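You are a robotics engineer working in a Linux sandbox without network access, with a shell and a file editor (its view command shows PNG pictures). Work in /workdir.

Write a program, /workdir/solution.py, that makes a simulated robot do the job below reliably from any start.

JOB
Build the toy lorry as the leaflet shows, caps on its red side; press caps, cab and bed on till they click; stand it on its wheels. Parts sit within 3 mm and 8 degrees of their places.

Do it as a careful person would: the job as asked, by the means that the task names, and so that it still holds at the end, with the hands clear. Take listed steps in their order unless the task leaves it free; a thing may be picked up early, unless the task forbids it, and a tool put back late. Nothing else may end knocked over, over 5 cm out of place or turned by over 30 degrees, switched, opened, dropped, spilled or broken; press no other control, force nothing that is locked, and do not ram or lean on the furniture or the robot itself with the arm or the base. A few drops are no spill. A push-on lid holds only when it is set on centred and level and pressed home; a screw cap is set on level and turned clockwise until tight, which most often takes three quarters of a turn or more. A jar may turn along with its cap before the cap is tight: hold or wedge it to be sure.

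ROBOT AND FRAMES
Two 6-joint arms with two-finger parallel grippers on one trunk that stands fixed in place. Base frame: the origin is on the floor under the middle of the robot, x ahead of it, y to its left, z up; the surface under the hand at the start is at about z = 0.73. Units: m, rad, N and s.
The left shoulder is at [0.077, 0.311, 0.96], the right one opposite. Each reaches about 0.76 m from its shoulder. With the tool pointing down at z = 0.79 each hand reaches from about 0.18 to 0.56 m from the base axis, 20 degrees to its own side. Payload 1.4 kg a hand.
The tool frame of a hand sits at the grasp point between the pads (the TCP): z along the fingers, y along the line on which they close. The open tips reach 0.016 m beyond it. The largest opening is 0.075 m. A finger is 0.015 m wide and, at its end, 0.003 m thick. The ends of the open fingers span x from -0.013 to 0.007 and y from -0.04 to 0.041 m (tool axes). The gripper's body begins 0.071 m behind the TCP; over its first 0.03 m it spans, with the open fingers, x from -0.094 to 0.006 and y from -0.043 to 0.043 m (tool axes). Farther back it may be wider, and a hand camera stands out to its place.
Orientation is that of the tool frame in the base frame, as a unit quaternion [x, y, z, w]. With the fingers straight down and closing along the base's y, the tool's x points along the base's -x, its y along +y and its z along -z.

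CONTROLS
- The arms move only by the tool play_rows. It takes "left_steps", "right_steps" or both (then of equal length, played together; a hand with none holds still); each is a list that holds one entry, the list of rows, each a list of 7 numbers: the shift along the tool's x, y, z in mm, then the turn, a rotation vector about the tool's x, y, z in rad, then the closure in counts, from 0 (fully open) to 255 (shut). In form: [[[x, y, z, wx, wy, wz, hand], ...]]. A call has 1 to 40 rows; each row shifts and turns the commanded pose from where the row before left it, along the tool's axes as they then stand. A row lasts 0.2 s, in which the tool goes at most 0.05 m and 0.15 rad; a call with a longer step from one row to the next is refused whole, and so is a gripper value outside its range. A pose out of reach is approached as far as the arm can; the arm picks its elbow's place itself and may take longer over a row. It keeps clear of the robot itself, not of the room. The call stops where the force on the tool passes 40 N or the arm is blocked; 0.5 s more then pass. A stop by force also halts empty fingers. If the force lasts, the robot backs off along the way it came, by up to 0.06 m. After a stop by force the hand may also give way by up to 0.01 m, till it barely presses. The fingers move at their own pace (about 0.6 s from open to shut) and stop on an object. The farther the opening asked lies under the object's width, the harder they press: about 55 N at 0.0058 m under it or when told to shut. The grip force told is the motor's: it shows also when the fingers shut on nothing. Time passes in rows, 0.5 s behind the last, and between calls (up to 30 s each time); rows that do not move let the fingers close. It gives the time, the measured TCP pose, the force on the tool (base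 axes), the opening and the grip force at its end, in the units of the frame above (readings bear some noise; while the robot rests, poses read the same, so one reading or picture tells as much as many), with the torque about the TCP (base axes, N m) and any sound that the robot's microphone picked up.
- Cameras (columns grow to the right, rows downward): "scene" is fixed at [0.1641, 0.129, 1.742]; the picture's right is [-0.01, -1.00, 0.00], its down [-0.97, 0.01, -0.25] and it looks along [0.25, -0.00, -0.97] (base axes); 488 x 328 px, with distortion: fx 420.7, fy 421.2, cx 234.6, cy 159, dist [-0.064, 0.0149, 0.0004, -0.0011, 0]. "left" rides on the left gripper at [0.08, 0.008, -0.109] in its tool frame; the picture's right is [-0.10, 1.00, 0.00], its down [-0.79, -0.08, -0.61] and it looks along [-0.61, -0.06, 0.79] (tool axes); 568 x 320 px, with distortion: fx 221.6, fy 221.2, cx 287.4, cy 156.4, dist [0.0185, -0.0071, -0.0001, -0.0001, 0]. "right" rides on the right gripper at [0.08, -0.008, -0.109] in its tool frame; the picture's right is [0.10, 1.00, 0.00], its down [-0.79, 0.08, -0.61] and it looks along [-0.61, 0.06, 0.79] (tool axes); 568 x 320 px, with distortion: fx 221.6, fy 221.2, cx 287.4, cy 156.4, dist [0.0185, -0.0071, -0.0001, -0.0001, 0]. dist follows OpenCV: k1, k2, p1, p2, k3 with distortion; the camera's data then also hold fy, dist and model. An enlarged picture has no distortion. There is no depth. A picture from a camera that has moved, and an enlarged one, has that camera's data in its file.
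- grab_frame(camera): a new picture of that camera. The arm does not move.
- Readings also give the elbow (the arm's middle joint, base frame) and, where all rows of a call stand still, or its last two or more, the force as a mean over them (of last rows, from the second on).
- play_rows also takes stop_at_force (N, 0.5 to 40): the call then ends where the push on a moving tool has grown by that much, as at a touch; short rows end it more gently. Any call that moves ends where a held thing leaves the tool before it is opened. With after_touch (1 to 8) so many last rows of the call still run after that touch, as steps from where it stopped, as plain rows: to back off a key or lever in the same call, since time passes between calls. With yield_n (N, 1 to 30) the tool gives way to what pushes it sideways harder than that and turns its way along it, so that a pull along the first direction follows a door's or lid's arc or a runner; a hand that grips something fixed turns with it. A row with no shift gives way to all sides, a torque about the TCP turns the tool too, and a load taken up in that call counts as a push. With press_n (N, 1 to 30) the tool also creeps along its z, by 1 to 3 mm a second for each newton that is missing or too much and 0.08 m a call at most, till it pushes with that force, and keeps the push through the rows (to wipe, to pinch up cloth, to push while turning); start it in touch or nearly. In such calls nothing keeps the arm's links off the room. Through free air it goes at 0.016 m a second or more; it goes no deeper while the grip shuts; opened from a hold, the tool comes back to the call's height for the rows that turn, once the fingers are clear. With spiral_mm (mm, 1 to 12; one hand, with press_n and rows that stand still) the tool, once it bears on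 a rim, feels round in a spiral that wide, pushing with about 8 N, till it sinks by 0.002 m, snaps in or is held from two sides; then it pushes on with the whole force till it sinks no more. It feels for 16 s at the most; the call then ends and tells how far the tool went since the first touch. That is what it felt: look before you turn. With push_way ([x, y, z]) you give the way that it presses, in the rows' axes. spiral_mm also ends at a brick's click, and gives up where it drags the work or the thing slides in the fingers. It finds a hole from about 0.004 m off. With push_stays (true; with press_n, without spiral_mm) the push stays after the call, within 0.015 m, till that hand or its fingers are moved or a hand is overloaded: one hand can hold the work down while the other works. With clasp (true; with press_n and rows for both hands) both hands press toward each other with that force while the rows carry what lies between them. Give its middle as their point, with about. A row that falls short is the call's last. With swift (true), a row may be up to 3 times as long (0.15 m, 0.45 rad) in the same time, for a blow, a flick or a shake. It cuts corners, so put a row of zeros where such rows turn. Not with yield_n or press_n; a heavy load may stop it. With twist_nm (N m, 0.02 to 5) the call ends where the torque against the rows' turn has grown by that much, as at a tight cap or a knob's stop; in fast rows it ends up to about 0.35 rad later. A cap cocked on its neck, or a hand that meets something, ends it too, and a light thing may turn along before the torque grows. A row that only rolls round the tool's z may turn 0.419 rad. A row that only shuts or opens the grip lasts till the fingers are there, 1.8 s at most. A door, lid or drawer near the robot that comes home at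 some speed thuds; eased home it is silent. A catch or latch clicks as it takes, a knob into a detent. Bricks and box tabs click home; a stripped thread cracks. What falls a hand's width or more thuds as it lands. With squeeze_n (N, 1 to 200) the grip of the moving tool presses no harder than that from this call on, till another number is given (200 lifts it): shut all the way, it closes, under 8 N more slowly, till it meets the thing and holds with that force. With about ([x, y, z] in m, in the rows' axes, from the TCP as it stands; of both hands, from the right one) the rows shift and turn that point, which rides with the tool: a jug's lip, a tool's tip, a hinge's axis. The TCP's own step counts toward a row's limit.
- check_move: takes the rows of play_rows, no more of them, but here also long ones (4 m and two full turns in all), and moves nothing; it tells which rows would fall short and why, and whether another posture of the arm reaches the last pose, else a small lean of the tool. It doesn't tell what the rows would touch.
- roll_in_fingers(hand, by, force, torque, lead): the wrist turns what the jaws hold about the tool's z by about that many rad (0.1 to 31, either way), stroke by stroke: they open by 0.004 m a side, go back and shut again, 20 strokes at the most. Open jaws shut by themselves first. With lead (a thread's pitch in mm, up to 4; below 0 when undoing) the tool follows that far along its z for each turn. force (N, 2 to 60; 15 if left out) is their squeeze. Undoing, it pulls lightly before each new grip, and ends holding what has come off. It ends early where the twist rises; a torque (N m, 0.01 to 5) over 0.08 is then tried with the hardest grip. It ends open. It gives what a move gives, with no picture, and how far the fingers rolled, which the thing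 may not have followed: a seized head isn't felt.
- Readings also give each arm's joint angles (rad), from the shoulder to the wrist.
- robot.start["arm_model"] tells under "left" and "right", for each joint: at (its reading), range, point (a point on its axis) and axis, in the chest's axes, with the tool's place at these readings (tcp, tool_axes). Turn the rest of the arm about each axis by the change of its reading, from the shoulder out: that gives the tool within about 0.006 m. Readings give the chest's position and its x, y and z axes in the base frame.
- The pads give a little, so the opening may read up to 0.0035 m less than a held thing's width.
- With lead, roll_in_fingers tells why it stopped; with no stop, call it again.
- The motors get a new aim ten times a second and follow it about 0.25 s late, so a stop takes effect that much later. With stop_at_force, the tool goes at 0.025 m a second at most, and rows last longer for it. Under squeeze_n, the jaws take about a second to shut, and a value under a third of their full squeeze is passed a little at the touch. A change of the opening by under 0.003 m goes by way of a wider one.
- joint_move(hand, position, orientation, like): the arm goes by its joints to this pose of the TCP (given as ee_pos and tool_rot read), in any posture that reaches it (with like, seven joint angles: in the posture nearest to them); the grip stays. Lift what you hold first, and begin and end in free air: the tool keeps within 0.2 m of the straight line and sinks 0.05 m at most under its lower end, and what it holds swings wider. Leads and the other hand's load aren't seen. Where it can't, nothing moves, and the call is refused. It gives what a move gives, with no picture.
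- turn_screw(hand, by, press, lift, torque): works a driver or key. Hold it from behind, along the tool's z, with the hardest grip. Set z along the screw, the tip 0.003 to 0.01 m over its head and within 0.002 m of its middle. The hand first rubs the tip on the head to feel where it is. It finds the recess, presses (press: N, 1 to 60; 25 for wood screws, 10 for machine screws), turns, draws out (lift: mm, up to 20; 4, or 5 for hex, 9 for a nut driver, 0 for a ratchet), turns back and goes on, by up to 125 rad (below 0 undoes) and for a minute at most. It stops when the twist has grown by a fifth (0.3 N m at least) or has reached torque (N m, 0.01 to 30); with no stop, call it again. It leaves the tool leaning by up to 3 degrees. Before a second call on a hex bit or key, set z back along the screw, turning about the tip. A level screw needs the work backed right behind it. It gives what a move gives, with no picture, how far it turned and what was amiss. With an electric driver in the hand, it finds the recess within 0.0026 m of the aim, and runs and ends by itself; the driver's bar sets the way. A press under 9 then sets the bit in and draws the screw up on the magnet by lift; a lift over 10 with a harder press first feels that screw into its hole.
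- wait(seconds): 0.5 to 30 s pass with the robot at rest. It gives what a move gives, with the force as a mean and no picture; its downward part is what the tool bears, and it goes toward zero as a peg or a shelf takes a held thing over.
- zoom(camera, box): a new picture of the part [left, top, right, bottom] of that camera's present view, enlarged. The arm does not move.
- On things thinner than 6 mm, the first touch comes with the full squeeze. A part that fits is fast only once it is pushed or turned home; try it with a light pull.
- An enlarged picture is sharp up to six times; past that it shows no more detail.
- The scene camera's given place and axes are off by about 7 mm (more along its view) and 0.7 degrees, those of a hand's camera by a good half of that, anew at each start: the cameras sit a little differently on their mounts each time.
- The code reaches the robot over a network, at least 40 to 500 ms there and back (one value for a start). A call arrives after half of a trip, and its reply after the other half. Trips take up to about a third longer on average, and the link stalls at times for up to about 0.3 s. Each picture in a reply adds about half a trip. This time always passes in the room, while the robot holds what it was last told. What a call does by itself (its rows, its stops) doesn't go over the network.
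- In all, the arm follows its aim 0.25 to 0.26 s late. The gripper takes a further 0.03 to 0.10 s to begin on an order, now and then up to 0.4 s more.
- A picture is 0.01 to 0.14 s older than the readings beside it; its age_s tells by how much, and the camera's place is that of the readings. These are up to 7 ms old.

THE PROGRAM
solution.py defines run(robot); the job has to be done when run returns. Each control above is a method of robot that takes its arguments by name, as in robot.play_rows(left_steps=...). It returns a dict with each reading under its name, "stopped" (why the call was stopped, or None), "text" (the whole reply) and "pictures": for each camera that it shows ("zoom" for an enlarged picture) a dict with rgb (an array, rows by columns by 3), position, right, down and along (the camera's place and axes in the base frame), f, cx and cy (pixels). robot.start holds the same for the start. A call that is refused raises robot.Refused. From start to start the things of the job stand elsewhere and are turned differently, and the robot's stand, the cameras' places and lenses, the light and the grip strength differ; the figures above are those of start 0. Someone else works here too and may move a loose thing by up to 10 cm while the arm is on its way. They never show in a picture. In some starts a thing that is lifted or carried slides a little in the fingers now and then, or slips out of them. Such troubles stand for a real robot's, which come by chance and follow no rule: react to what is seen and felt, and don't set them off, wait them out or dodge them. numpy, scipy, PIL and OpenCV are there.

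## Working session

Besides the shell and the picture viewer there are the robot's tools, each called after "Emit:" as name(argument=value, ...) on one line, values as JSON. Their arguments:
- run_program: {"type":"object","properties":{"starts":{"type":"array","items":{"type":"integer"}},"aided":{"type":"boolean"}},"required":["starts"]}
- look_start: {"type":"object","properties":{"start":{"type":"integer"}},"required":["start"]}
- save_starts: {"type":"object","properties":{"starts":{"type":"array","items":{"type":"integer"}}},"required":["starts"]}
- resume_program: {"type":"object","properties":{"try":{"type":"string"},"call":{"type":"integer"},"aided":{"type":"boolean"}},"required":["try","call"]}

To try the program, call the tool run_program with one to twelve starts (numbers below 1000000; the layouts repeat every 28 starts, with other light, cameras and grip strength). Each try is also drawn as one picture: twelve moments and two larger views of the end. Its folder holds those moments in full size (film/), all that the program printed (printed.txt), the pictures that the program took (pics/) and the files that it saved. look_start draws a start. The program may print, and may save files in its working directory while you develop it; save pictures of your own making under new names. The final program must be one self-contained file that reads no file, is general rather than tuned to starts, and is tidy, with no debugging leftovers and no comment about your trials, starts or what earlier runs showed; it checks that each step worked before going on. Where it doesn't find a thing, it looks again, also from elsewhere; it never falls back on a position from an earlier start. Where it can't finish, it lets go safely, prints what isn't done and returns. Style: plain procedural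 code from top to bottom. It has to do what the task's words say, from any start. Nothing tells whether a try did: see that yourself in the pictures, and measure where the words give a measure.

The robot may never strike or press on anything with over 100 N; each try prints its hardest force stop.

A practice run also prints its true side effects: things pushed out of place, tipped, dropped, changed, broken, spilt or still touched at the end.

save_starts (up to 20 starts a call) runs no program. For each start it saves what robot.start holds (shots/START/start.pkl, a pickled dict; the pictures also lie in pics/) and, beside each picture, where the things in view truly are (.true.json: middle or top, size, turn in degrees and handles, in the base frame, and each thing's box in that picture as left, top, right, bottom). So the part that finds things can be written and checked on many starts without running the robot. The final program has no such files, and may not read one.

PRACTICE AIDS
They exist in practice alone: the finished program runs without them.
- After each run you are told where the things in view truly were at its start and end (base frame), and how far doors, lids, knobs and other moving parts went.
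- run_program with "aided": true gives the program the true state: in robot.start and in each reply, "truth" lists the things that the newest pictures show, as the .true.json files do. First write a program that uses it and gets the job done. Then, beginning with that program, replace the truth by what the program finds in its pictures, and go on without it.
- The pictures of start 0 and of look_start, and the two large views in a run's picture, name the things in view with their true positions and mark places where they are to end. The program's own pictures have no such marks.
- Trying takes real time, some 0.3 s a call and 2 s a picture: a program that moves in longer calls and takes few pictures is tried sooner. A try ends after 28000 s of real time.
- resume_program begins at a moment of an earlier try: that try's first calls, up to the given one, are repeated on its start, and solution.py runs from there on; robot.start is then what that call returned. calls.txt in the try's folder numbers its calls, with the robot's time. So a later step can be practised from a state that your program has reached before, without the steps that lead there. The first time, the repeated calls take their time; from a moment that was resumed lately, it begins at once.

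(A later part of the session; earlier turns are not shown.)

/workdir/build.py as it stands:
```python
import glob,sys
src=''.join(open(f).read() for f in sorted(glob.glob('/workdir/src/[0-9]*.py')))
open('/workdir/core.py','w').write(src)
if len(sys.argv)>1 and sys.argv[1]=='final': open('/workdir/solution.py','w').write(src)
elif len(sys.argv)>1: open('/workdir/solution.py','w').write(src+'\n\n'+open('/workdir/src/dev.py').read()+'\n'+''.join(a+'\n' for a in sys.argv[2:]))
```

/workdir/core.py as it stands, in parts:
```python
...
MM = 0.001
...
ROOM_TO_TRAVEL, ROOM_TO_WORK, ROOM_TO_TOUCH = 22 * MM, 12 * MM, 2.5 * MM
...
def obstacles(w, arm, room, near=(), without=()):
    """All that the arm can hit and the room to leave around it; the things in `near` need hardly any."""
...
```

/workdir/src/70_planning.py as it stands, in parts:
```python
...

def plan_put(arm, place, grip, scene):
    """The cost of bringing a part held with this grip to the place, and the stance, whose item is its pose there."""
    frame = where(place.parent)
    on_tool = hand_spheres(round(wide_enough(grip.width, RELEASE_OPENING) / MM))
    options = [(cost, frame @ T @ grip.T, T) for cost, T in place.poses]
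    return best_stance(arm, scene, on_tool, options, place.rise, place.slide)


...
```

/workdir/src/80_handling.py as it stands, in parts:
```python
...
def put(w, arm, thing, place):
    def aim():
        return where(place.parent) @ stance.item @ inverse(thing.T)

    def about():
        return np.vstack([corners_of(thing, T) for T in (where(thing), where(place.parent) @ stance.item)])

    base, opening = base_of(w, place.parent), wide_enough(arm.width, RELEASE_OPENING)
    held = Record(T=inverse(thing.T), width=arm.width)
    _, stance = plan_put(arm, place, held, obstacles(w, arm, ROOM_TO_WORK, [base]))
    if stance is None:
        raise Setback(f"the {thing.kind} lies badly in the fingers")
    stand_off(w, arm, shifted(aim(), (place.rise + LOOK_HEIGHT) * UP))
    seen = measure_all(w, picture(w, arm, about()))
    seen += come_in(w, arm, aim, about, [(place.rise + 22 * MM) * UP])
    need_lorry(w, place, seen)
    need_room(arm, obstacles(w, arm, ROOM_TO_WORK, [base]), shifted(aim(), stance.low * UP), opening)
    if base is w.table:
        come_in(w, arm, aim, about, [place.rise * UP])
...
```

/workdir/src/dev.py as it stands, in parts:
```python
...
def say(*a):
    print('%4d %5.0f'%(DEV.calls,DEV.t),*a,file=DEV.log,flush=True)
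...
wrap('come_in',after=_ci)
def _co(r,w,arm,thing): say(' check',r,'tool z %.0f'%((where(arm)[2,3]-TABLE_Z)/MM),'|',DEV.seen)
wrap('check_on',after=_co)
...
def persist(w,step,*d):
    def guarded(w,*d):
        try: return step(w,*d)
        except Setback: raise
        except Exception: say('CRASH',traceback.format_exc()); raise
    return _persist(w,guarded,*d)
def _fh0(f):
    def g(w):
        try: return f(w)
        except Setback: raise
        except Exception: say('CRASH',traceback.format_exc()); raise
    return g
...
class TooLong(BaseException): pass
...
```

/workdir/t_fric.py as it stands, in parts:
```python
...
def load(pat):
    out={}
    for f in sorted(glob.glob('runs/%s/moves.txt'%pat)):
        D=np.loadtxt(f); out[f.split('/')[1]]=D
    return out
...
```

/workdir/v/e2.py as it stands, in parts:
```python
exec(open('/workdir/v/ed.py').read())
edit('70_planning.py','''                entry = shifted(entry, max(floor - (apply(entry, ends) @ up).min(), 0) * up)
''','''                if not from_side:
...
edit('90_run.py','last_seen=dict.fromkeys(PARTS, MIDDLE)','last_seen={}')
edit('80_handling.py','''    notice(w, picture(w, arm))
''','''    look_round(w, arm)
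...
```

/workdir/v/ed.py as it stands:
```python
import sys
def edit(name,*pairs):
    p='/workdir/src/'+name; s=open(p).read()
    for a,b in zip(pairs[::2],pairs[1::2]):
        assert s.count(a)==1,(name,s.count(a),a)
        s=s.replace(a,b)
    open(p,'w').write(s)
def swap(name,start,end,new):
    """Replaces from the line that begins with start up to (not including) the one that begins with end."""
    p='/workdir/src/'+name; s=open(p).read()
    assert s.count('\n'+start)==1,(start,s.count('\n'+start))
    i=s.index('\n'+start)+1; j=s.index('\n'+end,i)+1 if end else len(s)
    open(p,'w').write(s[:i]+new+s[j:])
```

Emit:
run_program(starts=[1,5,6,8,11,12,13,37], aided=true)

```text
start 1: the program ran to its end; ended at 296 s after 206 calls; force stops 0; side effects: none; picture: runs/023_start1/film.png
truly, at the start (base frame, m): lorry chassis middle [0.284, -0.062, 0.742], turned -48.0 degrees; steel axle middle [0.45, 0.165, 0.799], turned -90.0 degrees; toy wheel middle [0.323, 0.34, 0.737], turned 83.0 degrees; short spacer middle [0.338, 0.277, 0.737], turned 94.0 degrees; toy wheel middle [0.267, 0.232, 0.737], turned 114.0 degrees; short spacer middle [0.417, 0.281, 0.737], turned 154.0 degrees; steel axle middle [0.45, 0.055, 0.799], turned -90.0 degrees; toy wheel middle [0.394, 0.112, 0.737], turned 17.0 degrees; short spacer middle [0.175, 0.348, 0.737], turned -147.0 degrees; toy wheel middle [0.487, 0.466, 0.737], turned 55.0 degrees; red cap middle [0.28, 0.162, 0.737], turned 40.0 degrees; red cap middle [0.361, -0.299, 0.737], turned -85.0 degrees; lorry cab middle [0.465, -0.188, 0.755], turned -94.0 degrees; load bed middle [0.227, -0.318, 0.744], turned -22.0 degrees
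truly, at the end (base frame, m): lorry chassis middle [0.284, -0.062, 0.742], turned -48.0 degrees; steel axle middle [0.45, 0.165, 0.799], turned -90.0 degrees; toy wheel middle [0.323, 0.34, 0.737], turned 83.0 degrees; short spacer middle [0.338, 0.277, 0.737], turned 94.0 degrees; toy wheel middle [0.267, 0.232, 0.737], turned 114.0 degrees; short spacer middle [0.417, 0.281, 0.737], turned 154.0 degrees; steel axle middle [0.45, 0.055, 0.799], turned -90.0 degrees; toy wheel middle [0.394, 0.112, 0.737], turned 17.0 degrees; short spacer middle [0.175, 0.348, 0.737], turned -147.0 degrees; toy wheel middle [0.487, 0.466, 0.737], turned 55.0 degrees; red cap middle [0.28, 0.162, 0.737], turned 40.0 degrees; lorry cab middle [0.465, -0.188, 0.755], turned -94.0 degrees; load bed middle [0.227, -0.318, 0.744], turned -22.0 degrees
Setback: _co() takes 4 positional arguments but 5 were given.
Setback: _co() takes 4 positional arguments but 5 were given.
Setback: _co() takes 4 positional arguments but 5 were given.
Setback: _co() takes 4 positional arguments but 5 were given.
Setback: _co() takes 4 positional arguments but 5 were given.
Setback: _co() takes 4 positional arguments but 5 were given.
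Setback: _co() takes 4 positional arguments but 5 were given.
Setback: _co() takes 4 positional arguments but 5 were given.
Not done: put a wheel on axle 1 (layer 1); put a wheel on axle 2 (layer 1); put a spacer on axle 1 (layer 2); put a spacer on axle 2 (layer 2); put the chassis on the axles; put a spacer on axle 1 (layer 4); put a spacer on axle 2 (layer 4); put a wheel on axle 1 (layer 5); put a wheel on axle 2 (layer 5); put a cap on axle 1 (layer 6); put a cap on axle 2 (layer 6); stand the lorry on its wheels; press the cab on; press the bed on

start 5: the program ran to its end; ended at 282 s after 133 calls; force stops 0; side effects: none; picture: runs/023_start5/film.png
truly, at the start (base frame, m): lorry chassis middle [0.372, 0.005, 0.742], turned 65.0 degrees; steel axle middle [0.5, 0.015, 0.799], turned -90.0 degrees; toy wheel middle [0.435, 0.399, 0.737], turned 13.0 degrees; short spacer middle [0.416, -0.113, 0.737], turned 157.0 degrees; toy wheel middle [0.54, 0.239, 0.737], turned 167.0 degrees; short spacer middle [0.423, -0.214, 0.737], turned 119.0 degrees; steel axle middle [0.5, -0.095, 0.799], turned -90.0 degrees; toy wheel middle [0.449, 0.297, 0.737], turned 172.0 degrees; toy wheel middle [0.365, 0.231, 0.737], turned 24.0 degrees; short spacer middle [0.575, 0.012, 0.737], turned -98.0 degrees; red cap middle [0.407, -0.294, 0.737], turned -151.0 degrees; red cap middle [0.501, -0.199, 0.737], turned -24.0 degrees; lorry cab middle [0.338, -0.211, 0.755], turned -152.0 degrees; load bed middle [0.412, -0.359, 0.744], turned 176.0 degrees
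truly, at the end (base frame, m): lorry chassis middle [0.372, 0.005, 0.742], turned 65.0 degrees; steel axle middle [0.5, 0.015, 0.799], turned -90.0 degrees; toy wheel middle [0.435, 0.399, 0.737], turned 13.0 degrees; short spacer middle [0.416, -0.113, 0.737], turned 157.0 degrees; toy wheel middle [0.54, 0.239, 0.737], turned 167.0 degrees; short spacer middle [0.423, -0.214, 0.737], turned 119.0 degrees; steel axle middle [0.5, -0.095, 0.799], turned -90.0 degrees; toy wheel middle [0.449, 0.297, 0.737], turned 172.0 degrees; short spacer middle [0.531, 0.039, 0.737], turned -152.0 degrees; toy wheel middle [0.365, 0.231, 0.737], turned 24.0 degrees; short spacer middle [0.575, 0.012, 0.737], turned -98.0 degrees; red cap middle [0.407, -0.294, 0.737], turned -151.0 degrees; red cap middle [0.501, -0.199, 0.737], turned -24.0 degrees; lorry cab middle [0.338, -0.211, 0.755], turned -152.0 degrees; load bed middle [0.412, -0.359, 0.744], turned 176.0 degrees
Setback: _co() takes 4 positional arguments but 5 were given.
Setback: _co() takes 4 positional arguments but 5 were given.
Setback: _co() takes 4 positional arguments but 5 were given.
Setback: _co() takes 4 positional arguments but 5 were given.
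Setback: _co() takes 4 positional arguments but 5 were given.
Setback: _co() takes 4 positional arguments but 5 were given.
Setback: _co() takes 4 positional arguments but 5 were given.
Setback: _co() takes 4 positional arguments but 5 were given.
Not done: bring the far parts near; put a wheel on axle 1 (layer 1); put a wheel on axle 2 (layer 1); put a spacer on axle 1 (layer 2); put a spacer on axle 2 (layer 2); put the chassis on the axles; put a spacer on axle 1 (layer 4); put a spacer on axle 2 (layer 4); put a wheel on axle 1 (layer 5); put a wheel on axle 2 (layer 5); put a cap on axle 1 (layer 6); put a cap on axle 2 (layer 6); stand the lorry on its wheels; press the cab on; press the bed on

start 6: the program ran to its end; ended at 279 s after 134 calls; force stops 0; side effects: none; picture: runs/023_start6/film.png
truly, at the start (base frame, m): lorry chassis middle [0.393, 0.073, 0.742], turned 66.0 degrees; steel axle middle [0.5, 0.065, 0.799], turned -90.0 degrees; toy wheel middle [0.393, 0.368, 0.737], turned 92.0 degrees; short spacer middle [0.419, -0.072, 0.737], turned -29.0 degrees; toy wheel middle [0.302, 0.295, 0.737], turned 48.0 degrees; steel axle middle [0.5, -0.045, 0.799], turned -90.0 degrees; toy wheel middle [0.288, 0.083, 0.737], turned -176.0 degrees; short spacer middle [0.28, -0.027, 0.737], turned -140.0 degrees; toy wheel middle [0.53, 0.278, 0.737], turned -2.0 degrees; short spacer middle [0.397, 0.2, 0.737], turned 19.0 degrees; red cap middle [0.407, -0.363, 0.737], turned -89.0 degrees; red cap middle [0.378, -0.056, 0.737], turned -92.0 degrees; lorry cab middle [0.288, -0.321, 0.755], turned 169.0 degrees; load bed middle [0.318, -0.116, 0.744], turned 83.0 degrees; leaflet middle [0.738, 0.125, 0.863], turned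 -92.0 degrees
truly, at the end (base frame, m): lorry chassis middle [0.393, 0.073, 0.742], turned 66.0 degrees; steel axle middle [0.5, 0.065, 0.799], turned -90.0 degrees; toy wheel middle [0.393, 0.368, 0.737], turned 92.0 degrees; short spacer middle [0.419, -0.072, 0.737], turned -29.0 degrees; toy wheel middle [0.302, 0.295, 0.737], turned 48.0 degrees; short spacer middle [0.532, 0.07, 0.737], turned 125.0 degrees; steel axle middle [0.5, -0.045, 0.799], turned -90.0 degrees; toy wheel middle [0.288, 0.083, 0.737], turned -176.0 degrees; short spacer middle [0.28, -0.027, 0.737], turned -140.0 degrees; toy wheel middle [0.53, 0.278, 0.737], turned -2.0 degrees; short spacer middle [0.397, 0.2, 0.737], turned 19.0 degrees; red cap middle [0.407, -0.363, 0.737], turned -89.0 degrees; red cap middle [0.378, -0.056, 0.737], turned -92.0 degrees; lorry cab middle [0.288, -0.321, 0.755], turned 169.0 degrees; load bed middle [0.318, -0.116, 0.744], turned 83.0 degrees
Setback: _co() takes 4 positional arguments but 5 were given.
Setback: _co() takes 4 positional arguments but 5 were given.
Setback: _co() takes 4 positional arguments but 5 were given.
Setback: _co() takes 4 positional arguments but 5 were given.
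Setback: _co() takes 4 positional arguments but 5 were given.
Setback: _co() takes 4 positional arguments but 5 were given.
Setback: _co() takes 4 positional arguments but 5 were given.
Setback: _co() takes 4 positional arguments but 5 were given.
Not done: bring the far parts near; put a wheel on axle 1 (layer 1); put a wheel on axle 2 (layer 1); put a spacer on axle 1 (layer 2); put a spacer on axle 2 (layer 2); put the chassis on the axles; put a spacer on axle 1 (layer 4); put a spacer on axle 2 (layer 4); put a wheel on axle 1 (layer 5); put a wheel on axle 2 (layer 5); put a cap on axle 1 (layer 6); put a cap on axle 2 (layer 6); stand the lorry on its wheels; press the cab on; press the bed on

start 8: the program ran to its end; ended at 207 s after 110 calls; force stops 0; side effects: none; picture: runs/023_start8/film.png
truly, at the start (base frame, m): lorry chassis middle [0.499, -0.071, 0.742], turned -164.0 degrees; steel axle middle [0.65, 0.065, 0.799], turned -90.0 degrees; toy wheel middle [0.583, 0.233, 0.737], turned 107.0 degrees; short spacer middle [0.416, 0.414, 0.737], turned 90.0 degrees; toy wheel middle [0.726, 0.086, 0.737], turned -104.0 degrees; short spacer middle [0.46, 0.24, 0.737], turned -13.0 degrees; steel axle middle [0.65, -0.045, 0.799], turned -90.0 degrees; toy wheel middle [0.471, 0.093, 0.737], turned 16.0 degrees; short spacer middle [0.51, 0.182, 0.737], turned 107.0 degrees; toy wheel middle [0.46, 0.309, 0.737], turned -50.0 degrees; short spacer middle [0.599, 0.161, 0.737], turned -140.0 degrees; red cap middle [0.413, 0.066, 0.737], turned 79.0 degrees; red cap middle [0.583, -0.171, 0.737], turned -178.0 degrees; lorry cab middle [0.44, -0.457, 0.755], turned -149.0 degrees; load bed middle [0.519, -0.28, 0.744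], turned 21.0 degrees
truly, at the end (base frame, m): lorry chassis middle [0.499, -0.071, 0.742], turned -164.0 degrees; steel axle middle [0.65, 0.065, 0.799], turned -90.0 degrees; toy wheel middle [0.583, 0.233, 0.737], turned 107.0 degrees; short spacer middle [0.416, 0.414, 0.737], turned 90.0 degrees; toy wheel middle [0.726, 0.086, 0.737], turned -104.0 degrees; short spacer middle [0.46, 0.24, 0.737], turned -13.0 degrees; steel axle middle [0.65, -0.045, 0.799], turned -90.0 degrees; toy wheel middle [0.471, 0.093, 0.737], turned 16.0 degrees; short spacer middle [0.51, 0.182, 0.737], turned 107.0 degrees; toy wheel middle [0.46, 0.309, 0.737], turned -50.0 degrees; short spacer middle [0.599, 0.161, 0.737], turned -140.0 degrees; red cap middle [0.413, 0.066, 0.737], turned 79.0 degrees; red cap middle [0.583, -0.171, 0.737], turned -178.0 degrees; lorry cab middle [0.44, -0.457, 0.755], turned -149.0 degrees; load bed middle [0.519, -0.28, 0.744], turned 21.0 degrees
Setback: _co() takes 4 positional arguments but 5 were given.
Setback: _co() takes 4 positional arguments but 5 were given.
Setback: _co() takes 4 positional arguments but 5 were given.
Setback: _co() takes 4 positional arguments but 5 were given.
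Setback: _co() takes 4 positional arguments but 5 were given.
Setback: _co() takes 4 positional arguments but 5 were given.
Setback: _co() takes 4 positional arguments but 5 were given.
Setback: _co() takes 4 positional arguments but 5 were given.
Not done: bring the far parts near; put a wheel on axle 1 (layer 1); put a wheel on axle 2 (layer 1); put a spacer on axle 1 (layer 2); put a spacer on axle 2 (layer 2); put the chassis on the axles; put a spacer on axle 1 (layer 4); put a spacer on axle 2 (layer 4); put a wheel on axle 1 (layer 5); put a wheel on axle 2 (layer 5); put a cap on axle 1 (layer 6); put a cap on axle 2 (layer 6); stand the lorry on its wheels; press the cab on; press the bed on

start 11: the program ran to its end; ended at 159 s after 111 calls; force stops 0; side effects: none; picture: runs/023_start11/film.png
truly, at the start (base frame, m): lorry chassis middle [0.375, 0.002, 0.742], turned 58.0 degrees; steel axle middle [0.555, 0.081, 0.799], turned -45.0 degrees; toy wheel middle [0.511, -0.23, 0.737], turned -128.0 degrees; short spacer middle [0.548, 0.162, 0.737], turned 88.0 degrees; toy wheel middle [0.213, 0.19, 0.737], turned -145.0 degrees; steel axle middle [0.633, 0.004, 0.799], turned -45.0 degrees; toy wheel middle [0.406, -0.121, 0.737], turned -105.0 degrees; short spacer middle [0.456, 0.124, 0.737], turned 170.0 degrees; toy wheel middle [0.337, 0.134, 0.737], turned 64.0 degrees; short spacer middle [0.369, 0.333, 0.737], turned 176.0 degrees; red cap middle [0.697, -0.33, 0.737], turned 163.0 degrees; red cap middle [0.629, -0.099, 0.737], turned -18.0 degrees; lorry cab middle [0.508, -0.025, 0.755], turned -22.0 degrees; load bed middle [0.775, -0.241, 0.744], turned 60.0 degrees
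truly, at the end (base frame, m): lorry chassis middle [0.375, 0.002, 0.742], turned 58.0 degrees; steel axle middle [0.555, 0.081, 0.799], turned -45.0 degrees; toy wheel middle [0.511, -0.23, 0.737], turned -128.0 degrees; short spacer middle [0.548, 0.162, 0.737], turned 88.0 degrees; toy wheel middle [0.213, 0.19, 0.737], turned -145.0 degrees; steel axle middle [0.633, 0.004, 0.799], turned -45.0 degrees; toy wheel middle [0.406, -0.121, 0.737], turned -105.0 degrees; short spacer middle [0.456, 0.124, 0.737], turned 170.0 degrees; toy wheel middle [0.337, 0.134, 0.737], turned 64.0 degrees; short spacer middle [0.369, 0.333, 0.737], turned 176.0 degrees; red cap middle [0.697, -0.33, 0.737], turned 163.0 degrees; red cap middle [0.629, -0.099, 0.737], turned -18.0 degrees; lorry cab middle [0.508, -0.025, 0.755], turned -22.0 degrees; load bed middle [0.775, -0.241, 0.744], turned 60.0 degrees; small enamel tin middle [0.389, 0.658, 0.766], turned -45.0 degrees
Setback: _co() takes 4 positional arguments but 5 were given.
Setback: _co() takes 4 positional arguments but 5 were given.
Setback: _co() takes 4 positional arguments but 5 were given.
Setback: _co() takes 4 positional arguments but 5 were given.
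Setback: _co() takes 4 positional arguments but 5 were given.
Setback: _co() takes 4 positional arguments but 5 were given.
Setback: _co() takes 4 positional arguments but 5 were given.
Setback: _co() takes 4 positional arguments but 5 were given.
Not done: put a wheel on axle 1 (layer 1); put a wheel on axle 2 (layer 1); put a spacer on axle 1 (layer 2); put a spacer on axle 2 (layer 2); put the chassis on the axles; put a spacer on axle 1 (layer 4); put a spacer on axle 2 (layer 4); put a wheel on axle 1 (layer 5); put a wheel on axle 2 (layer 5); put a cap on axle 1 (layer 6); put a cap on axle 2 (layer 6); stand the lorry on its wheels; press the cab on; press the bed on

start 12: the program ran to its end; ended at 149 s after 112 calls; force stops 0; side effects: none; picture: runs/023_start12/film.png
truly, at the start (base frame, m): lorry chassis middle [0.301, 0.064, 0.742], turned 97.0 degrees; steel axle middle [0.5, 0.015, 0.799], turned -90.0 degrees; toy wheel middle [0.304, 0.256, 0.737], turned -126.0 degrees; short spacer middle [0.22, 0.229, 0.737], turned -77.0 degrees; toy wheel middle [0.305, 0.376, 0.737], turned -90.0 degrees; short spacer middle [0.371, 0.02, 0.737], turned -146.0 degrees; steel axle middle [0.5, -0.095, 0.799], turned -90.0 degrees; toy wheel middle [0.432, 0.251, 0.737], turned -26.0 degrees; short spacer middle [0.411, -0.032, 0.737], turned 56.0 degrees; toy wheel middle [0.449, 0.364, 0.737], turned -117.0 degrees; short spacer middle [0.541, 0.159, 0.737], turned -2.0 degrees; red cap middle [0.296, -0.152, 0.737], turned -92.0 degrees; red cap middle [0.396, -0.415, 0.737], turned -31.0 degrees; lorry cab middle [0.556, -0.304, 0.755], turned -41.0 degrees; load bed middle [0.353, -0.276, 0.744], turned 18.0 degrees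; leaflet middle [0.674, 0.001, 0.863], turned -94.0 degrees
truly, at the end (base frame, m): lorry chassis middle [0.301, 0.064, 0.742], turned 97.0 degrees; steel axle middle [0.5, 0.015, 0.799], turned -90.0 degrees; toy wheel middle [0.304, 0.256, 0.737], turned -126.0 degrees; toy wheel middle [0.305, 0.376, 0.737], turned -90.0 degrees; short spacer middle [0.371, 0.02, 0.737], turned -146.0 degrees; steel axle middle [0.5, -0.095, 0.799], turned -90.0 degrees; toy wheel middle [0.432, 0.251, 0.737], turned -26.0 degrees; short spacer middle [0.411, -0.032, 0.737], turned 56.0 degrees; toy wheel middle [0.449, 0.364, 0.737], turned -117.0 degrees; short spacer middle [0.541, 0.159, 0.737], turned -2.0 degrees; red cap middle [0.396, -0.415, 0.737], turned -31.0 degrees; lorry cab middle [0.556, -0.304, 0.755], turned -41.0 degrees; load bed middle [0.353, -0.276, 0.744], turned 18.0 degrees
Setback: _co() takes 4 positional arguments but 5 were given.
Setback: _co() takes 4 positional arguments but 5 were given.
Setback: _co() takes 4 positional arguments but 5 were given.
Setback: _co() takes 4 positional arguments but 5 were given.
Setback: _co() takes 4 positional arguments but 5 were given.
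Setback: _co() takes 4 positional arguments but 5 were given.
Setback: _co() takes 4 positional arguments but 5 were given.
Setback: _co() takes 4 positional arguments but 5 were given.
Not done: put a wheel on axle 1 (layer 1); put a wheel on axle 2 (layer 1); put a spacer on axle 1 (layer 2); put a spacer on axle 2 (layer 2); put the chassis on the axles; put a spacer on axle 1 (layer 4); put a spacer on axle 2 (layer 4); put a wheel on axle 1 (layer 5); put a wheel on axle 2 (layer 5); put a cap on axle 1 (layer 6); put a cap on axle 2 (layer 6); stand the lorry on its wheels; press the cab on; press the bed on

start 13: the program ran to its end; ended at 160 s after 111 calls; force stops 0; side effects: none; picture: runs/023_start13/film.png
truly, at the start (base frame, m): lorry chassis middle [0.492, 0.143, 0.742], turned -132.0 degrees; steel axle middle [0.45, -0.035, 0.799], turned -90.0 degrees; toy wheel middle [0.37, 0.238, 0.737], turned -11.0 degrees; short spacer middle [0.623, 0.23, 0.737], turned 90.0 degrees; toy wheel middle [0.304, -0.035, 0.737], turned -104.0 degrees; short spacer middle [0.318, 0.339, 0.737], turned -167.0 degrees; steel axle middle [0.45, -0.145, 0.799], turned -90.0 degrees; toy wheel middle [0.201, 0.007, 0.737], turned -176.0 degrees; short spacer middle [0.285, -0.099, 0.737], turned -148.0 degrees; toy wheel middle [0.361, 0.124, 0.737], turned -132.0 degrees; short spacer middle [0.411, 0.018, 0.737], turned -177.0 degrees; red cap middle [0.367, -0.349, 0.737], turned 73.0 degrees; red cap middle [0.359, -0.13, 0.737], turned 50.0 degrees; lorry cab middle [0.304, -0.233, 0.755], turned -62.0 degrees; load bed middle [0.51, -0.361, 0.744], turned 151.0 degrees; leaflet middle [0.693, -0.036, 0.863], turned -94.0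 degrees
truly, at the end (base frame, m): lorry chassis middle [0.492, 0.143, 0.742], turned -132.0 degrees; steel axle middle [0.45, -0.035, 0.799], turned -90.0 degrees; toy wheel middle [0.37, 0.238, 0.737], turned -11.0 degrees; short spacer middle [0.623, 0.23, 0.737], turned 90.0 degrees; toy wheel middle [0.304, -0.035, 0.737], turned -104.0 degrees; short spacer middle [0.318, 0.339, 0.737], turned -167.0 degrees; steel axle middle [0.45, -0.145, 0.799], turned -90.0 degrees; toy wheel middle [0.201, 0.007, 0.737], turned -176.0 degrees; short spacer middle [0.285, -0.099, 0.737], turned -148.0 degrees; toy wheel middle [0.361, 0.124, 0.737], turned -132.0 degrees; short spacer middle [0.411, 0.018, 0.737], turned -177.0 degrees; red cap middle [0.367, -0.349, 0.737], turned 73.0 degrees; red cap middle [0.359, -0.13, 0.737], turned 50.0 degrees; lorry cab middle [0.304, -0.233, 0.755], turned -62.0 degrees; load bed middle [0.51, -0.361, 0.744], turned 151.0 degrees
Setback: _co() takes 4 positional arguments but 5 were given.
Setback: _co() takes 4 positional arguments but 5 were given.
Setback: _co() takes 4 positional arguments but 5 were given.
Setback: _co() takes 4 positional arguments but 5 were given.
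Setback: _co() takes 4 positional arguments but 5 were given.
Setback: _co() takes 4 positional arguments but 5 were given.
Setback: _co() takes 4 positional arguments but 5 were given.
Setback: _co() takes 4 positional arguments but 5 were given.
Not done: put a wheel on axle 1 (layer 1); put a wheel on axle 2 (layer 1); put a spacer on axle 1 (layer 2); put a spacer on axle 2 (layer 2); put the chassis on the axles; put a spacer on axle 1 (layer 4); put a spacer on axle 2 (layer 4); put a wheel on axle 1 (layer 5); put a wheel on axle 2 (layer 5); put a cap on axle 1 (layer 6); put a cap on axle 2 (layer 6); stand the lorry on its wheels; press the cab on; press the bed on

start 37: the program ran to its end; ended at 176 s after 112 calls; force stops 0; side effects: none; picture: runs/023_start37/film.png
truly, at the start (base frame, m): lorry chassis middle [0.369, 0.006, 0.742], turned -139.0 degrees; steel axle middle [0.5, 0.115, 0.799], turned -90.0 degrees; toy wheel middle [0.322, 0.164, 0.737], turned -168.0 degrees; short spacer middle [0.566, 0.411, 0.737], turned -126.0 degrees; toy wheel middle [0.59, 0.214, 0.737], turned -35.0 degrees; short spacer middle [0.473, -0.071, 0.737], turned -164.0 degrees; steel axle middle [0.5, 0.005, 0.799], turned -90.0 degrees; toy wheel middle [0.357, 0.289, 0.737], turned 17.0 degrees; short spacer middle [0.4, 0.221, 0.737], turned 69.0 degrees; toy wheel middle [0.423, 0.165, 0.737], turned -23.0 degrees; short spacer middle [0.596, 0.029, 0.737], turned 88.0 degrees; red cap middle [0.327, -0.334, 0.737], turned 72.0 degrees; red cap middle [0.23, -0.188, 0.737], turned -122.0 degrees; lorry cab middle [0.321, -0.245, 0.755], turned 29.0 degrees; load bed middle [0.562, -0.126, 0.744], turned 15.0 degrees
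truly, at the end (base frame, m): lorry chassis middle [0.369, 0.006, 0.742], turned -139.0 degrees; steel axle middle [0.5, 0.115, 0.799], turned -90.0 degrees; toy wheel middle [0.322, 0.164, 0.737], turned -168.0 degrees; toy wheel middle [0.59, 0.214, 0.737], turned -35.0 degrees; short spacer middle [0.473, -0.071, 0.737], turned -164.0 degrees; steel axle middle [0.5, 0.005, 0.799], turned -90.0 degrees; toy wheel middle [0.357, 0.289, 0.737], turned 17.0 degrees; short spacer middle [0.4, 0.221, 0.737], turned 69.0 degrees; toy wheel middle [0.423, 0.165, 0.737], turned -23.0 degrees; short spacer middle [0.596, 0.029, 0.737], turned 88.0 degrees; red cap middle [0.327, -0.334, 0.737], turned 72.0 degrees; red cap middle [0.23, -0.188, 0.737], turned -122.0 degrees; lorry cab middle [0.321, -0.245, 0.755], turned 29.0 degrees; load bed middle [0.562, -0.126, 0.744], turned 15.0 degrees
Setback: _co() takes 4 positional arguments but 5 were given.
Setback: _co() takes 4 positional arguments but 5 were given.
Setback: _co() takes 4 positional arguments but 5 were given.
Setback: _co() takes 4 positional arguments but 5 were given.
Setback: _co() takes 4 positional arguments but 5 were given.
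Setback: _co() takes 4 positional arguments but 5 were given.
Setback: _co() takes 4 positional arguments but 5 were given.
Setback: _co() takes 4 positional arguments but 5 were given.
Not done: put a wheel on axle 1 (layer 1); put a wheel on axle 2 (layer 1); put a spacer on axle 1 (layer 2); put a spacer on axle 2 (layer 2); put the chassis on the axles; put a spacer on axle 1 (layer 4); put a spacer on axle 2 (layer 4); put a wheel on axle 1 (layer 5); put a wheel on axle 2 (layer 5); put a cap on axle 1 (layer 6); put a cap on axle 2 (layer 6); stand the lorry on its wheels; press the cab on; press the bed on
```

```bash
cd /workdir && cat > v/e1.py <<'E'
exec(open('/workdir/v/ed.py').read())
edit('dev.py','def _co(r,w,arm,thing):','def _co(r,w,arm,thing,*a):',
'''return step(w,*d)
        except Setback: raise
        except Exception: say('CRASH',traceback.format_exc()); raise''','''return step(w,*d)
        except (Setback,w.robot.Refused): raise
        except Exception: say('CRASH',traceback.format_exc()); raise TooLong()''',
'''return f(w)
        except Setback: raise
        except Exception: say('CRASH',traceback.format_exc()); raise''','''return f(w)
        except (Setback,w.robot.Refused): raise
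        except Exception: say('CRASH',traceback.format_exc()); raise TooLong()''')
E
python3 v/e1.py && python3 build.py dev && python3 -m pyflakes core.py; python3 - <<'E'
import json,glob,collections
K={'toy wheel','short spacer','red cap','lorry chassis','lorry cab','load bed','steel axle'}
for s in range(14):
    seen={}
    for f in glob.glob('/workdir/shots/%d/pics/*.true.json'%s):
        t=json.load(open(f)); t=t if isinstance(t,list) else t['things']
        for x in t:
            if x['name'] not in K: seen[x['name']]=(x.get('centre'),x.get('size'))
    print(s,seen)
E
grep -h SURVEY runs/023_start*/log.txt | cut -c1-330
```

```text
0 {}
1 {}
2 {}
3 {}
4 {}
5 {}
6 {'leaflet': ([0.738, 0.125, 0.863], [0.42, 0.193, 0.265])}
7 {'small enamel tin': ([0.318, 0.728, 0.766], [0.074, 0.074, 0.072])}
8 {}
9 {}
10 {}
11 {}
12 {'leaflet': ([0.674, 0.001, 0.863], [0.42, 0.193, 0.265])}
13 {'leaflet': ([0.693, -0.036, 0.863], [0.42, 0.193, 0.265])}
 132   183 SURVEY cab40(480,-182) bed17(245,-318) cha46(296,-59) jig71(459,117) whe28(489,474) whe28(328,346) whe67(403,118) whe34(274,236) lea0(634,148 up[0. 1. 0.]) cap11(378,-296) spa51(591,200) cap29(288,166) spa41(424,288) spa28(344,282) spa3(179,350)
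  36    36 SURVEY whe14(504,-242) whe18(401,-131) cab16(505,-36) cha20(373,-7) jig14(592,29) whe10(337,127) whe10(213,186) lea0(741,47 up[-0.  1.  0.]) spa9(548,150) spa8(455,114) cap5(689,-346) spa3(373,326) spa4(195,47) cap7(625,-113) bed4(766,-258)
  39    50 SURVEY jig17(495,-28) whe10(434,376) whe14(420,262) whe11(289,385) whe11(292,264) cab12(558,-292) bed11(355,-270) cha16(294,71) lea0(574,17 up[0. 1. 0.]) cap5(402,-407) cap6(294,-146) spa9(531,173) spa10(407,-23) spa11(364,28) spa6(208,235)
  36    37 SURVEY whe16(297,-35) cab10(298,-234) jig18(444,-89) whe10(363,240) whe14(355,126) whe10(194,8) bed12(505,-360) cha15(486,144) lea0(588,-29 up[0. 1. 0.]) cap4(354,-129) spa10(405,20) spa5(279,-98) cap3(362,-350) spa5(311,342) spa6(617,232) spa1(713,510)
  36    39 SURVEY cab10(328,-249) bed18(569,-126) cha19(375,4) jig16(505,59) whe8(361,288) whe14(428,163) whe10(327,162) whe16(594,214) lea0(657,-45 up[0. 1. 0.]) cap3(336,-338) cap5(237,-192) spa5(601,29) spa9(479,-72) spa6(405,220) spa5(569,410)
  59    88 SURVEY cab19(334,-219) cha34(374,-3) jig32(501,-52) whe14(447,390) whe20(459,287) whe13(372,224) whe17(548,227) lea0(637,-39 up[-0.  1.  0.]) cap22(498,-211) cap10(402,-303) spa14(577,-2) spa23(415,-123) bed12(405,-369) spa16(420,-225) spa3(534,27)
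  61    83 SURVEY whe18(288,84) cab10(294,-326) bed17(322,-119) cha27(394,74) jig19(502,12) whe18(390,371) whe15(300,297) whe24(529,282) lea0(645,132 up[0. 1. 0.]) cap13(381,-56) spa11(422,-71) spa10(281,-27) cap5(414,-366) spa10(396,202) spa3(533,74)
  36    44 SURVEY whe14(727,86) whe20(473,94) bed14(519,-281) cha18(500,-71) jig16(651,10) whe12(463,310) cab11(439,-458) whe14(586,233) lea0(811,-50 up[0. 1. 0.]) cap9(584,-171) cap9(415,66) spa9(601,161) spa6(419,416) spa7(462,241) spa7(512,183) spa2(331,-520)
python3.13: No module named pyflakes
```

Emit:
run_program(starts=[8], aided=true)

```text
start 8: the program ran to its end; ended at 75 s after 51 calls; force stops 0; side effects: lorry spacer4 is still touched; picture: runs/024_start8/film.png
truly, at the start (base frame, m): lorry chassis middle [0.499, -0.071, 0.742], turned -164.0 degrees; steel axle middle [0.65, 0.065, 0.799], turned -90.0 degrees; toy wheel middle [0.583, 0.233, 0.737], turned 107.0 degrees; short spacer middle [0.416, 0.414, 0.737], turned 90.0 degrees; toy wheel middle [0.726, 0.086, 0.737], turned -104.0 degrees; short spacer middle [0.46, 0.24, 0.737], turned -13.0 degrees; steel axle middle [0.65, -0.045, 0.799], turned -90.0 degrees; toy wheel middle [0.471, 0.093, 0.737], turned 16.0 degrees; short spacer middle [0.51, 0.182, 0.737], turned 107.0 degrees; toy wheel middle [0.46, 0.309, 0.737], turned -50.0 degrees; short spacer middle [0.599, 0.161, 0.737], turned -140.0 degrees; red cap middle [0.413, 0.066, 0.737], turned 79.0 degrees; red cap middle [0.583, -0.171, 0.737], turned -178.0 degrees; lorry cab middle [0.44, -0.457, 0.755], turned -149.0 degrees; load bed middle [0.519, -0.28, 0.744], turned 21.0 degrees
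truly, at the end (base frame, m): lorry chassis middle [0.499, -0.071, 0.742], turned -164.0 degrees; steel axle middle [0.65, 0.065, 0.799], turned -90.0 degrees; toy wheel middle [0.583, 0.233, 0.737], turned 107.0 degrees; short spacer middle [0.416, 0.414, 0.737], turned 90.0 degrees; toy wheel middle [0.726, 0.086, 0.737], turned -104.0 degrees; short spacer middle [0.46, 0.24, 0.737], turned -13.0 degrees; steel axle middle [0.65, -0.045, 0.799], turned -90.0 degrees; toy wheel middle [0.471, 0.093, 0.737], turned 16.0 degrees; short spacer middle [0.51, 0.182, 0.737], turned 107.0 degrees; toy wheel middle [0.46, 0.309, 0.737], turned -50.0 degrees; short spacer middle [0.599, 0.16, 0.765], turned -146.0 degrees; red cap middle [0.413, 0.066, 0.737], turned 79.0 degrees; red cap middle [0.583, -0.171, 0.737], turned -178.0 degrees; lorry cab middle [0.44, -0.457, 0.755], turned -149.0 degrees; load bed middle [0.519, -0.28, 0.744], turned 21.0 degrees; leaflet middle [0.904, -0.034, 0.863], turned -84.0 degrees
Setback: the spacer lies badly in the fingers.
Setback: the spacer lies badly in the fingers.
Setback: the spacer lies badly in the fingers.
Setback: the spacer lies badly in the fingers.
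Setback: the spacer lies badly in the fingers.
Setback: the spacer lies badly in the fingers.
Setback: the spacer lies badly in the fingers.
Setback: the spacer lies badly in the fingers.
Setback: the spacer lies badly in the fingers.
Setback: the spacer lies badly in the fingers.
Setback: the spacer lies badly in the fingers.
Setback: the spacer lies badly in the fingers.
Setback: the spacer lies badly in the fingers.
Setback: the spacer lies badly in the fingers.
Setback: the spacer lies badly in the fingers.
Setback: the spacer lies badly in the fingers.
Not done: bring the far parts near; put a wheel on axle 1 (layer 1); put a wheel on axle 2 (layer 1); put a spacer on axle 1 (layer 2); put a spacer on axle 2 (layer 2); put the chassis on the axles; put a spacer on axle 1 (layer 4); put a spacer on axle 2 (layer 4); put a wheel on axle 1 (layer 5); put a wheel on axle 2 (layer 5); put a cap on axle 1 (layer 6); put a cap on axle 2 (layer 6); stand the lorry on its wheels; press the cab on; press the bed on; take the hands clear
```

```bash
cd /workdir && head -20 runs/024_start8/log.txt | cut -c1-260
```

```text
   3     3 STEP 0 g cpu 0
  36    44 SURVEY whe14(727,86) whe20(473,94) bed14(519,-281) cha20(501,-71) jig16(651,10) whe12(463,311) cab11(441,-459) whe14(586,234) lea0(811,-49 up[-0.  1.  0.]) cap9(584,-171) cap9(415,67) spa9(601,161) spa6(419,416) spa7(462,241) spa7(512,183)
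  36    44 STEP 1 bring_near cpu 9
  36    44 MOVE cost -3.1 ('spacer', 'table') cpu 6
  36    44 PICK spacer left [601.1 161.1 730. ] up [ 0. -0.  1.] dir 0 gripcost 0.0 w11
  40    63  at lean 20 q [-14.  67.  43.  51.   1.   1.] | whe+1.00/0.4 cha+1.00/0.4 jig+1.00/0.3 whe+0.99/0.8 axl+0.93/0.7 axl+0.83/0.5 spa+1.00/0.5
  41    63  check True tool z 68 | spa+0.95/0.9
  43    66  check True tool z 21 | spa+1.00/0.7
  45    68  check True tool z 20 | spa+0.96/0.7
  47    71  settled 2 [0.2 1.  1.3]
  48    71  check True tool z 18 | spa+0.98/0.6
  48    71  settled 0 [-0.2  0.   1.9]
  51    75  held 9.9 [-1.5  0.  -2.5] [ 0.   0.3 -0. ] (1.0, 2.38, 0.35)
  51    75 PUT spacer on table
  51    75 SETBACK the spacer lies badly in the fingers
  51    75 PUT spacer on table
  51    75 SETBACK the spacer lies badly in the fingers
  51    75 PUT spacer on table
  51    75 SETBACK the spacer lies badly in the fingers
  51    75 PUT spacer on table
```

```bash
cd /workdir && cat > v/e1.py <<'E'
exec(open('/workdir/v/ed.py').read())
edit('70_planning.py',
'''def plan_put(arm, place, grip, scene):''','''def plan_put(arm, place, grip, scene, slack=0):''',
'place.rise, place.slide)','place.rise, place.slide + slack)')
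edit('80_handling.py',
'''obstacles(w, arm, ROOM_TO_WORK, [base]))
    if stance''','''obstacles(w, arm, ROOM_TO_WORK, [base]), 12 * MM * (base is w.table))
    if stance''')
E
python3 v/e1.py && python3 build.py dev
```

```text
(no output)
```

Emit:
run_program(starts=[8], aided=true)

```text
start 8: the program ran to its end; ended at 839 s after 593 calls; force stops 0; side effects: none; picture: runs/025_start8/film.png
truly, at the start (base frame, m): lorry chassis middle [0.499, -0.071, 0.742], turned -164.0 degrees; steel axle middle [0.65, 0.065, 0.799], turned -90.0 degrees; toy wheel middle [0.583, 0.233, 0.737], turned 107.0 degrees; short spacer middle [0.416, 0.414, 0.737], turned 90.0 degrees; toy wheel middle [0.726, 0.086, 0.737], turned -104.0 degrees; short spacer middle [0.46, 0.24, 0.737], turned -13.0 degrees; steel axle middle [0.65, -0.045, 0.799], turned -90.0 degrees; toy wheel middle [0.471, 0.093, 0.737], turned 16.0 degrees; short spacer middle [0.51, 0.182, 0.737], turned 107.0 degrees; toy wheel middle [0.46, 0.309, 0.737], turned -50.0 degrees; short spacer middle [0.599, 0.161, 0.737], turned -140.0 degrees; red cap middle [0.413, 0.066, 0.737], turned 79.0 degrees; red cap middle [0.583, -0.171, 0.737], turned -178.0 degrees; lorry cab middle [0.44, -0.457, 0.755], turned -149.0 degrees; load bed middle [0.519, -0.28, 0.744], turned 21.0 degrees
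truly, at the end (base frame, m): lorry chassis middle [0.469, 0.002, 0.758], turned -91.0 degrees; steel axle middle [0.467, -0.053, 0.755], turned 89.0 degrees; toy wheel middle [0.511, -0.053, 0.756], turned -91.0 degrees; short spacer middle [0.438, -0.052, 0.755], turned -91.0 degrees; toy wheel middle [0.425, 0.058, 0.756], turned 89.0 degrees; short spacer middle [0.439, 0.058, 0.755], turned 89.0 degrees; steel axle middle [0.469, 0.057, 0.755], turned 89.0 degrees; toy wheel middle [0.512, 0.056, 0.756], turned 89.0 degrees; short spacer middle [0.497, -0.053, 0.755], turned -91.0 degrees; toy wheel middle [0.423, -0.052, 0.756], turned 89.0 degrees; short spacer middle [0.498, 0.057, 0.755], turned -91.0 degrees; red cap middle [0.409, -0.052, 0.755], turned -91.0 degrees; red cap middle [0.41, 0.058, 0.755], turned 89.0 degrees; lorry cab middle [0.468, -0.051, 0.789], turned -91.0 degrees; load bed middle [0.469, 0.035, 0.778], turned 89.0 degrees
The lorry is built and stands on its wheels.
```

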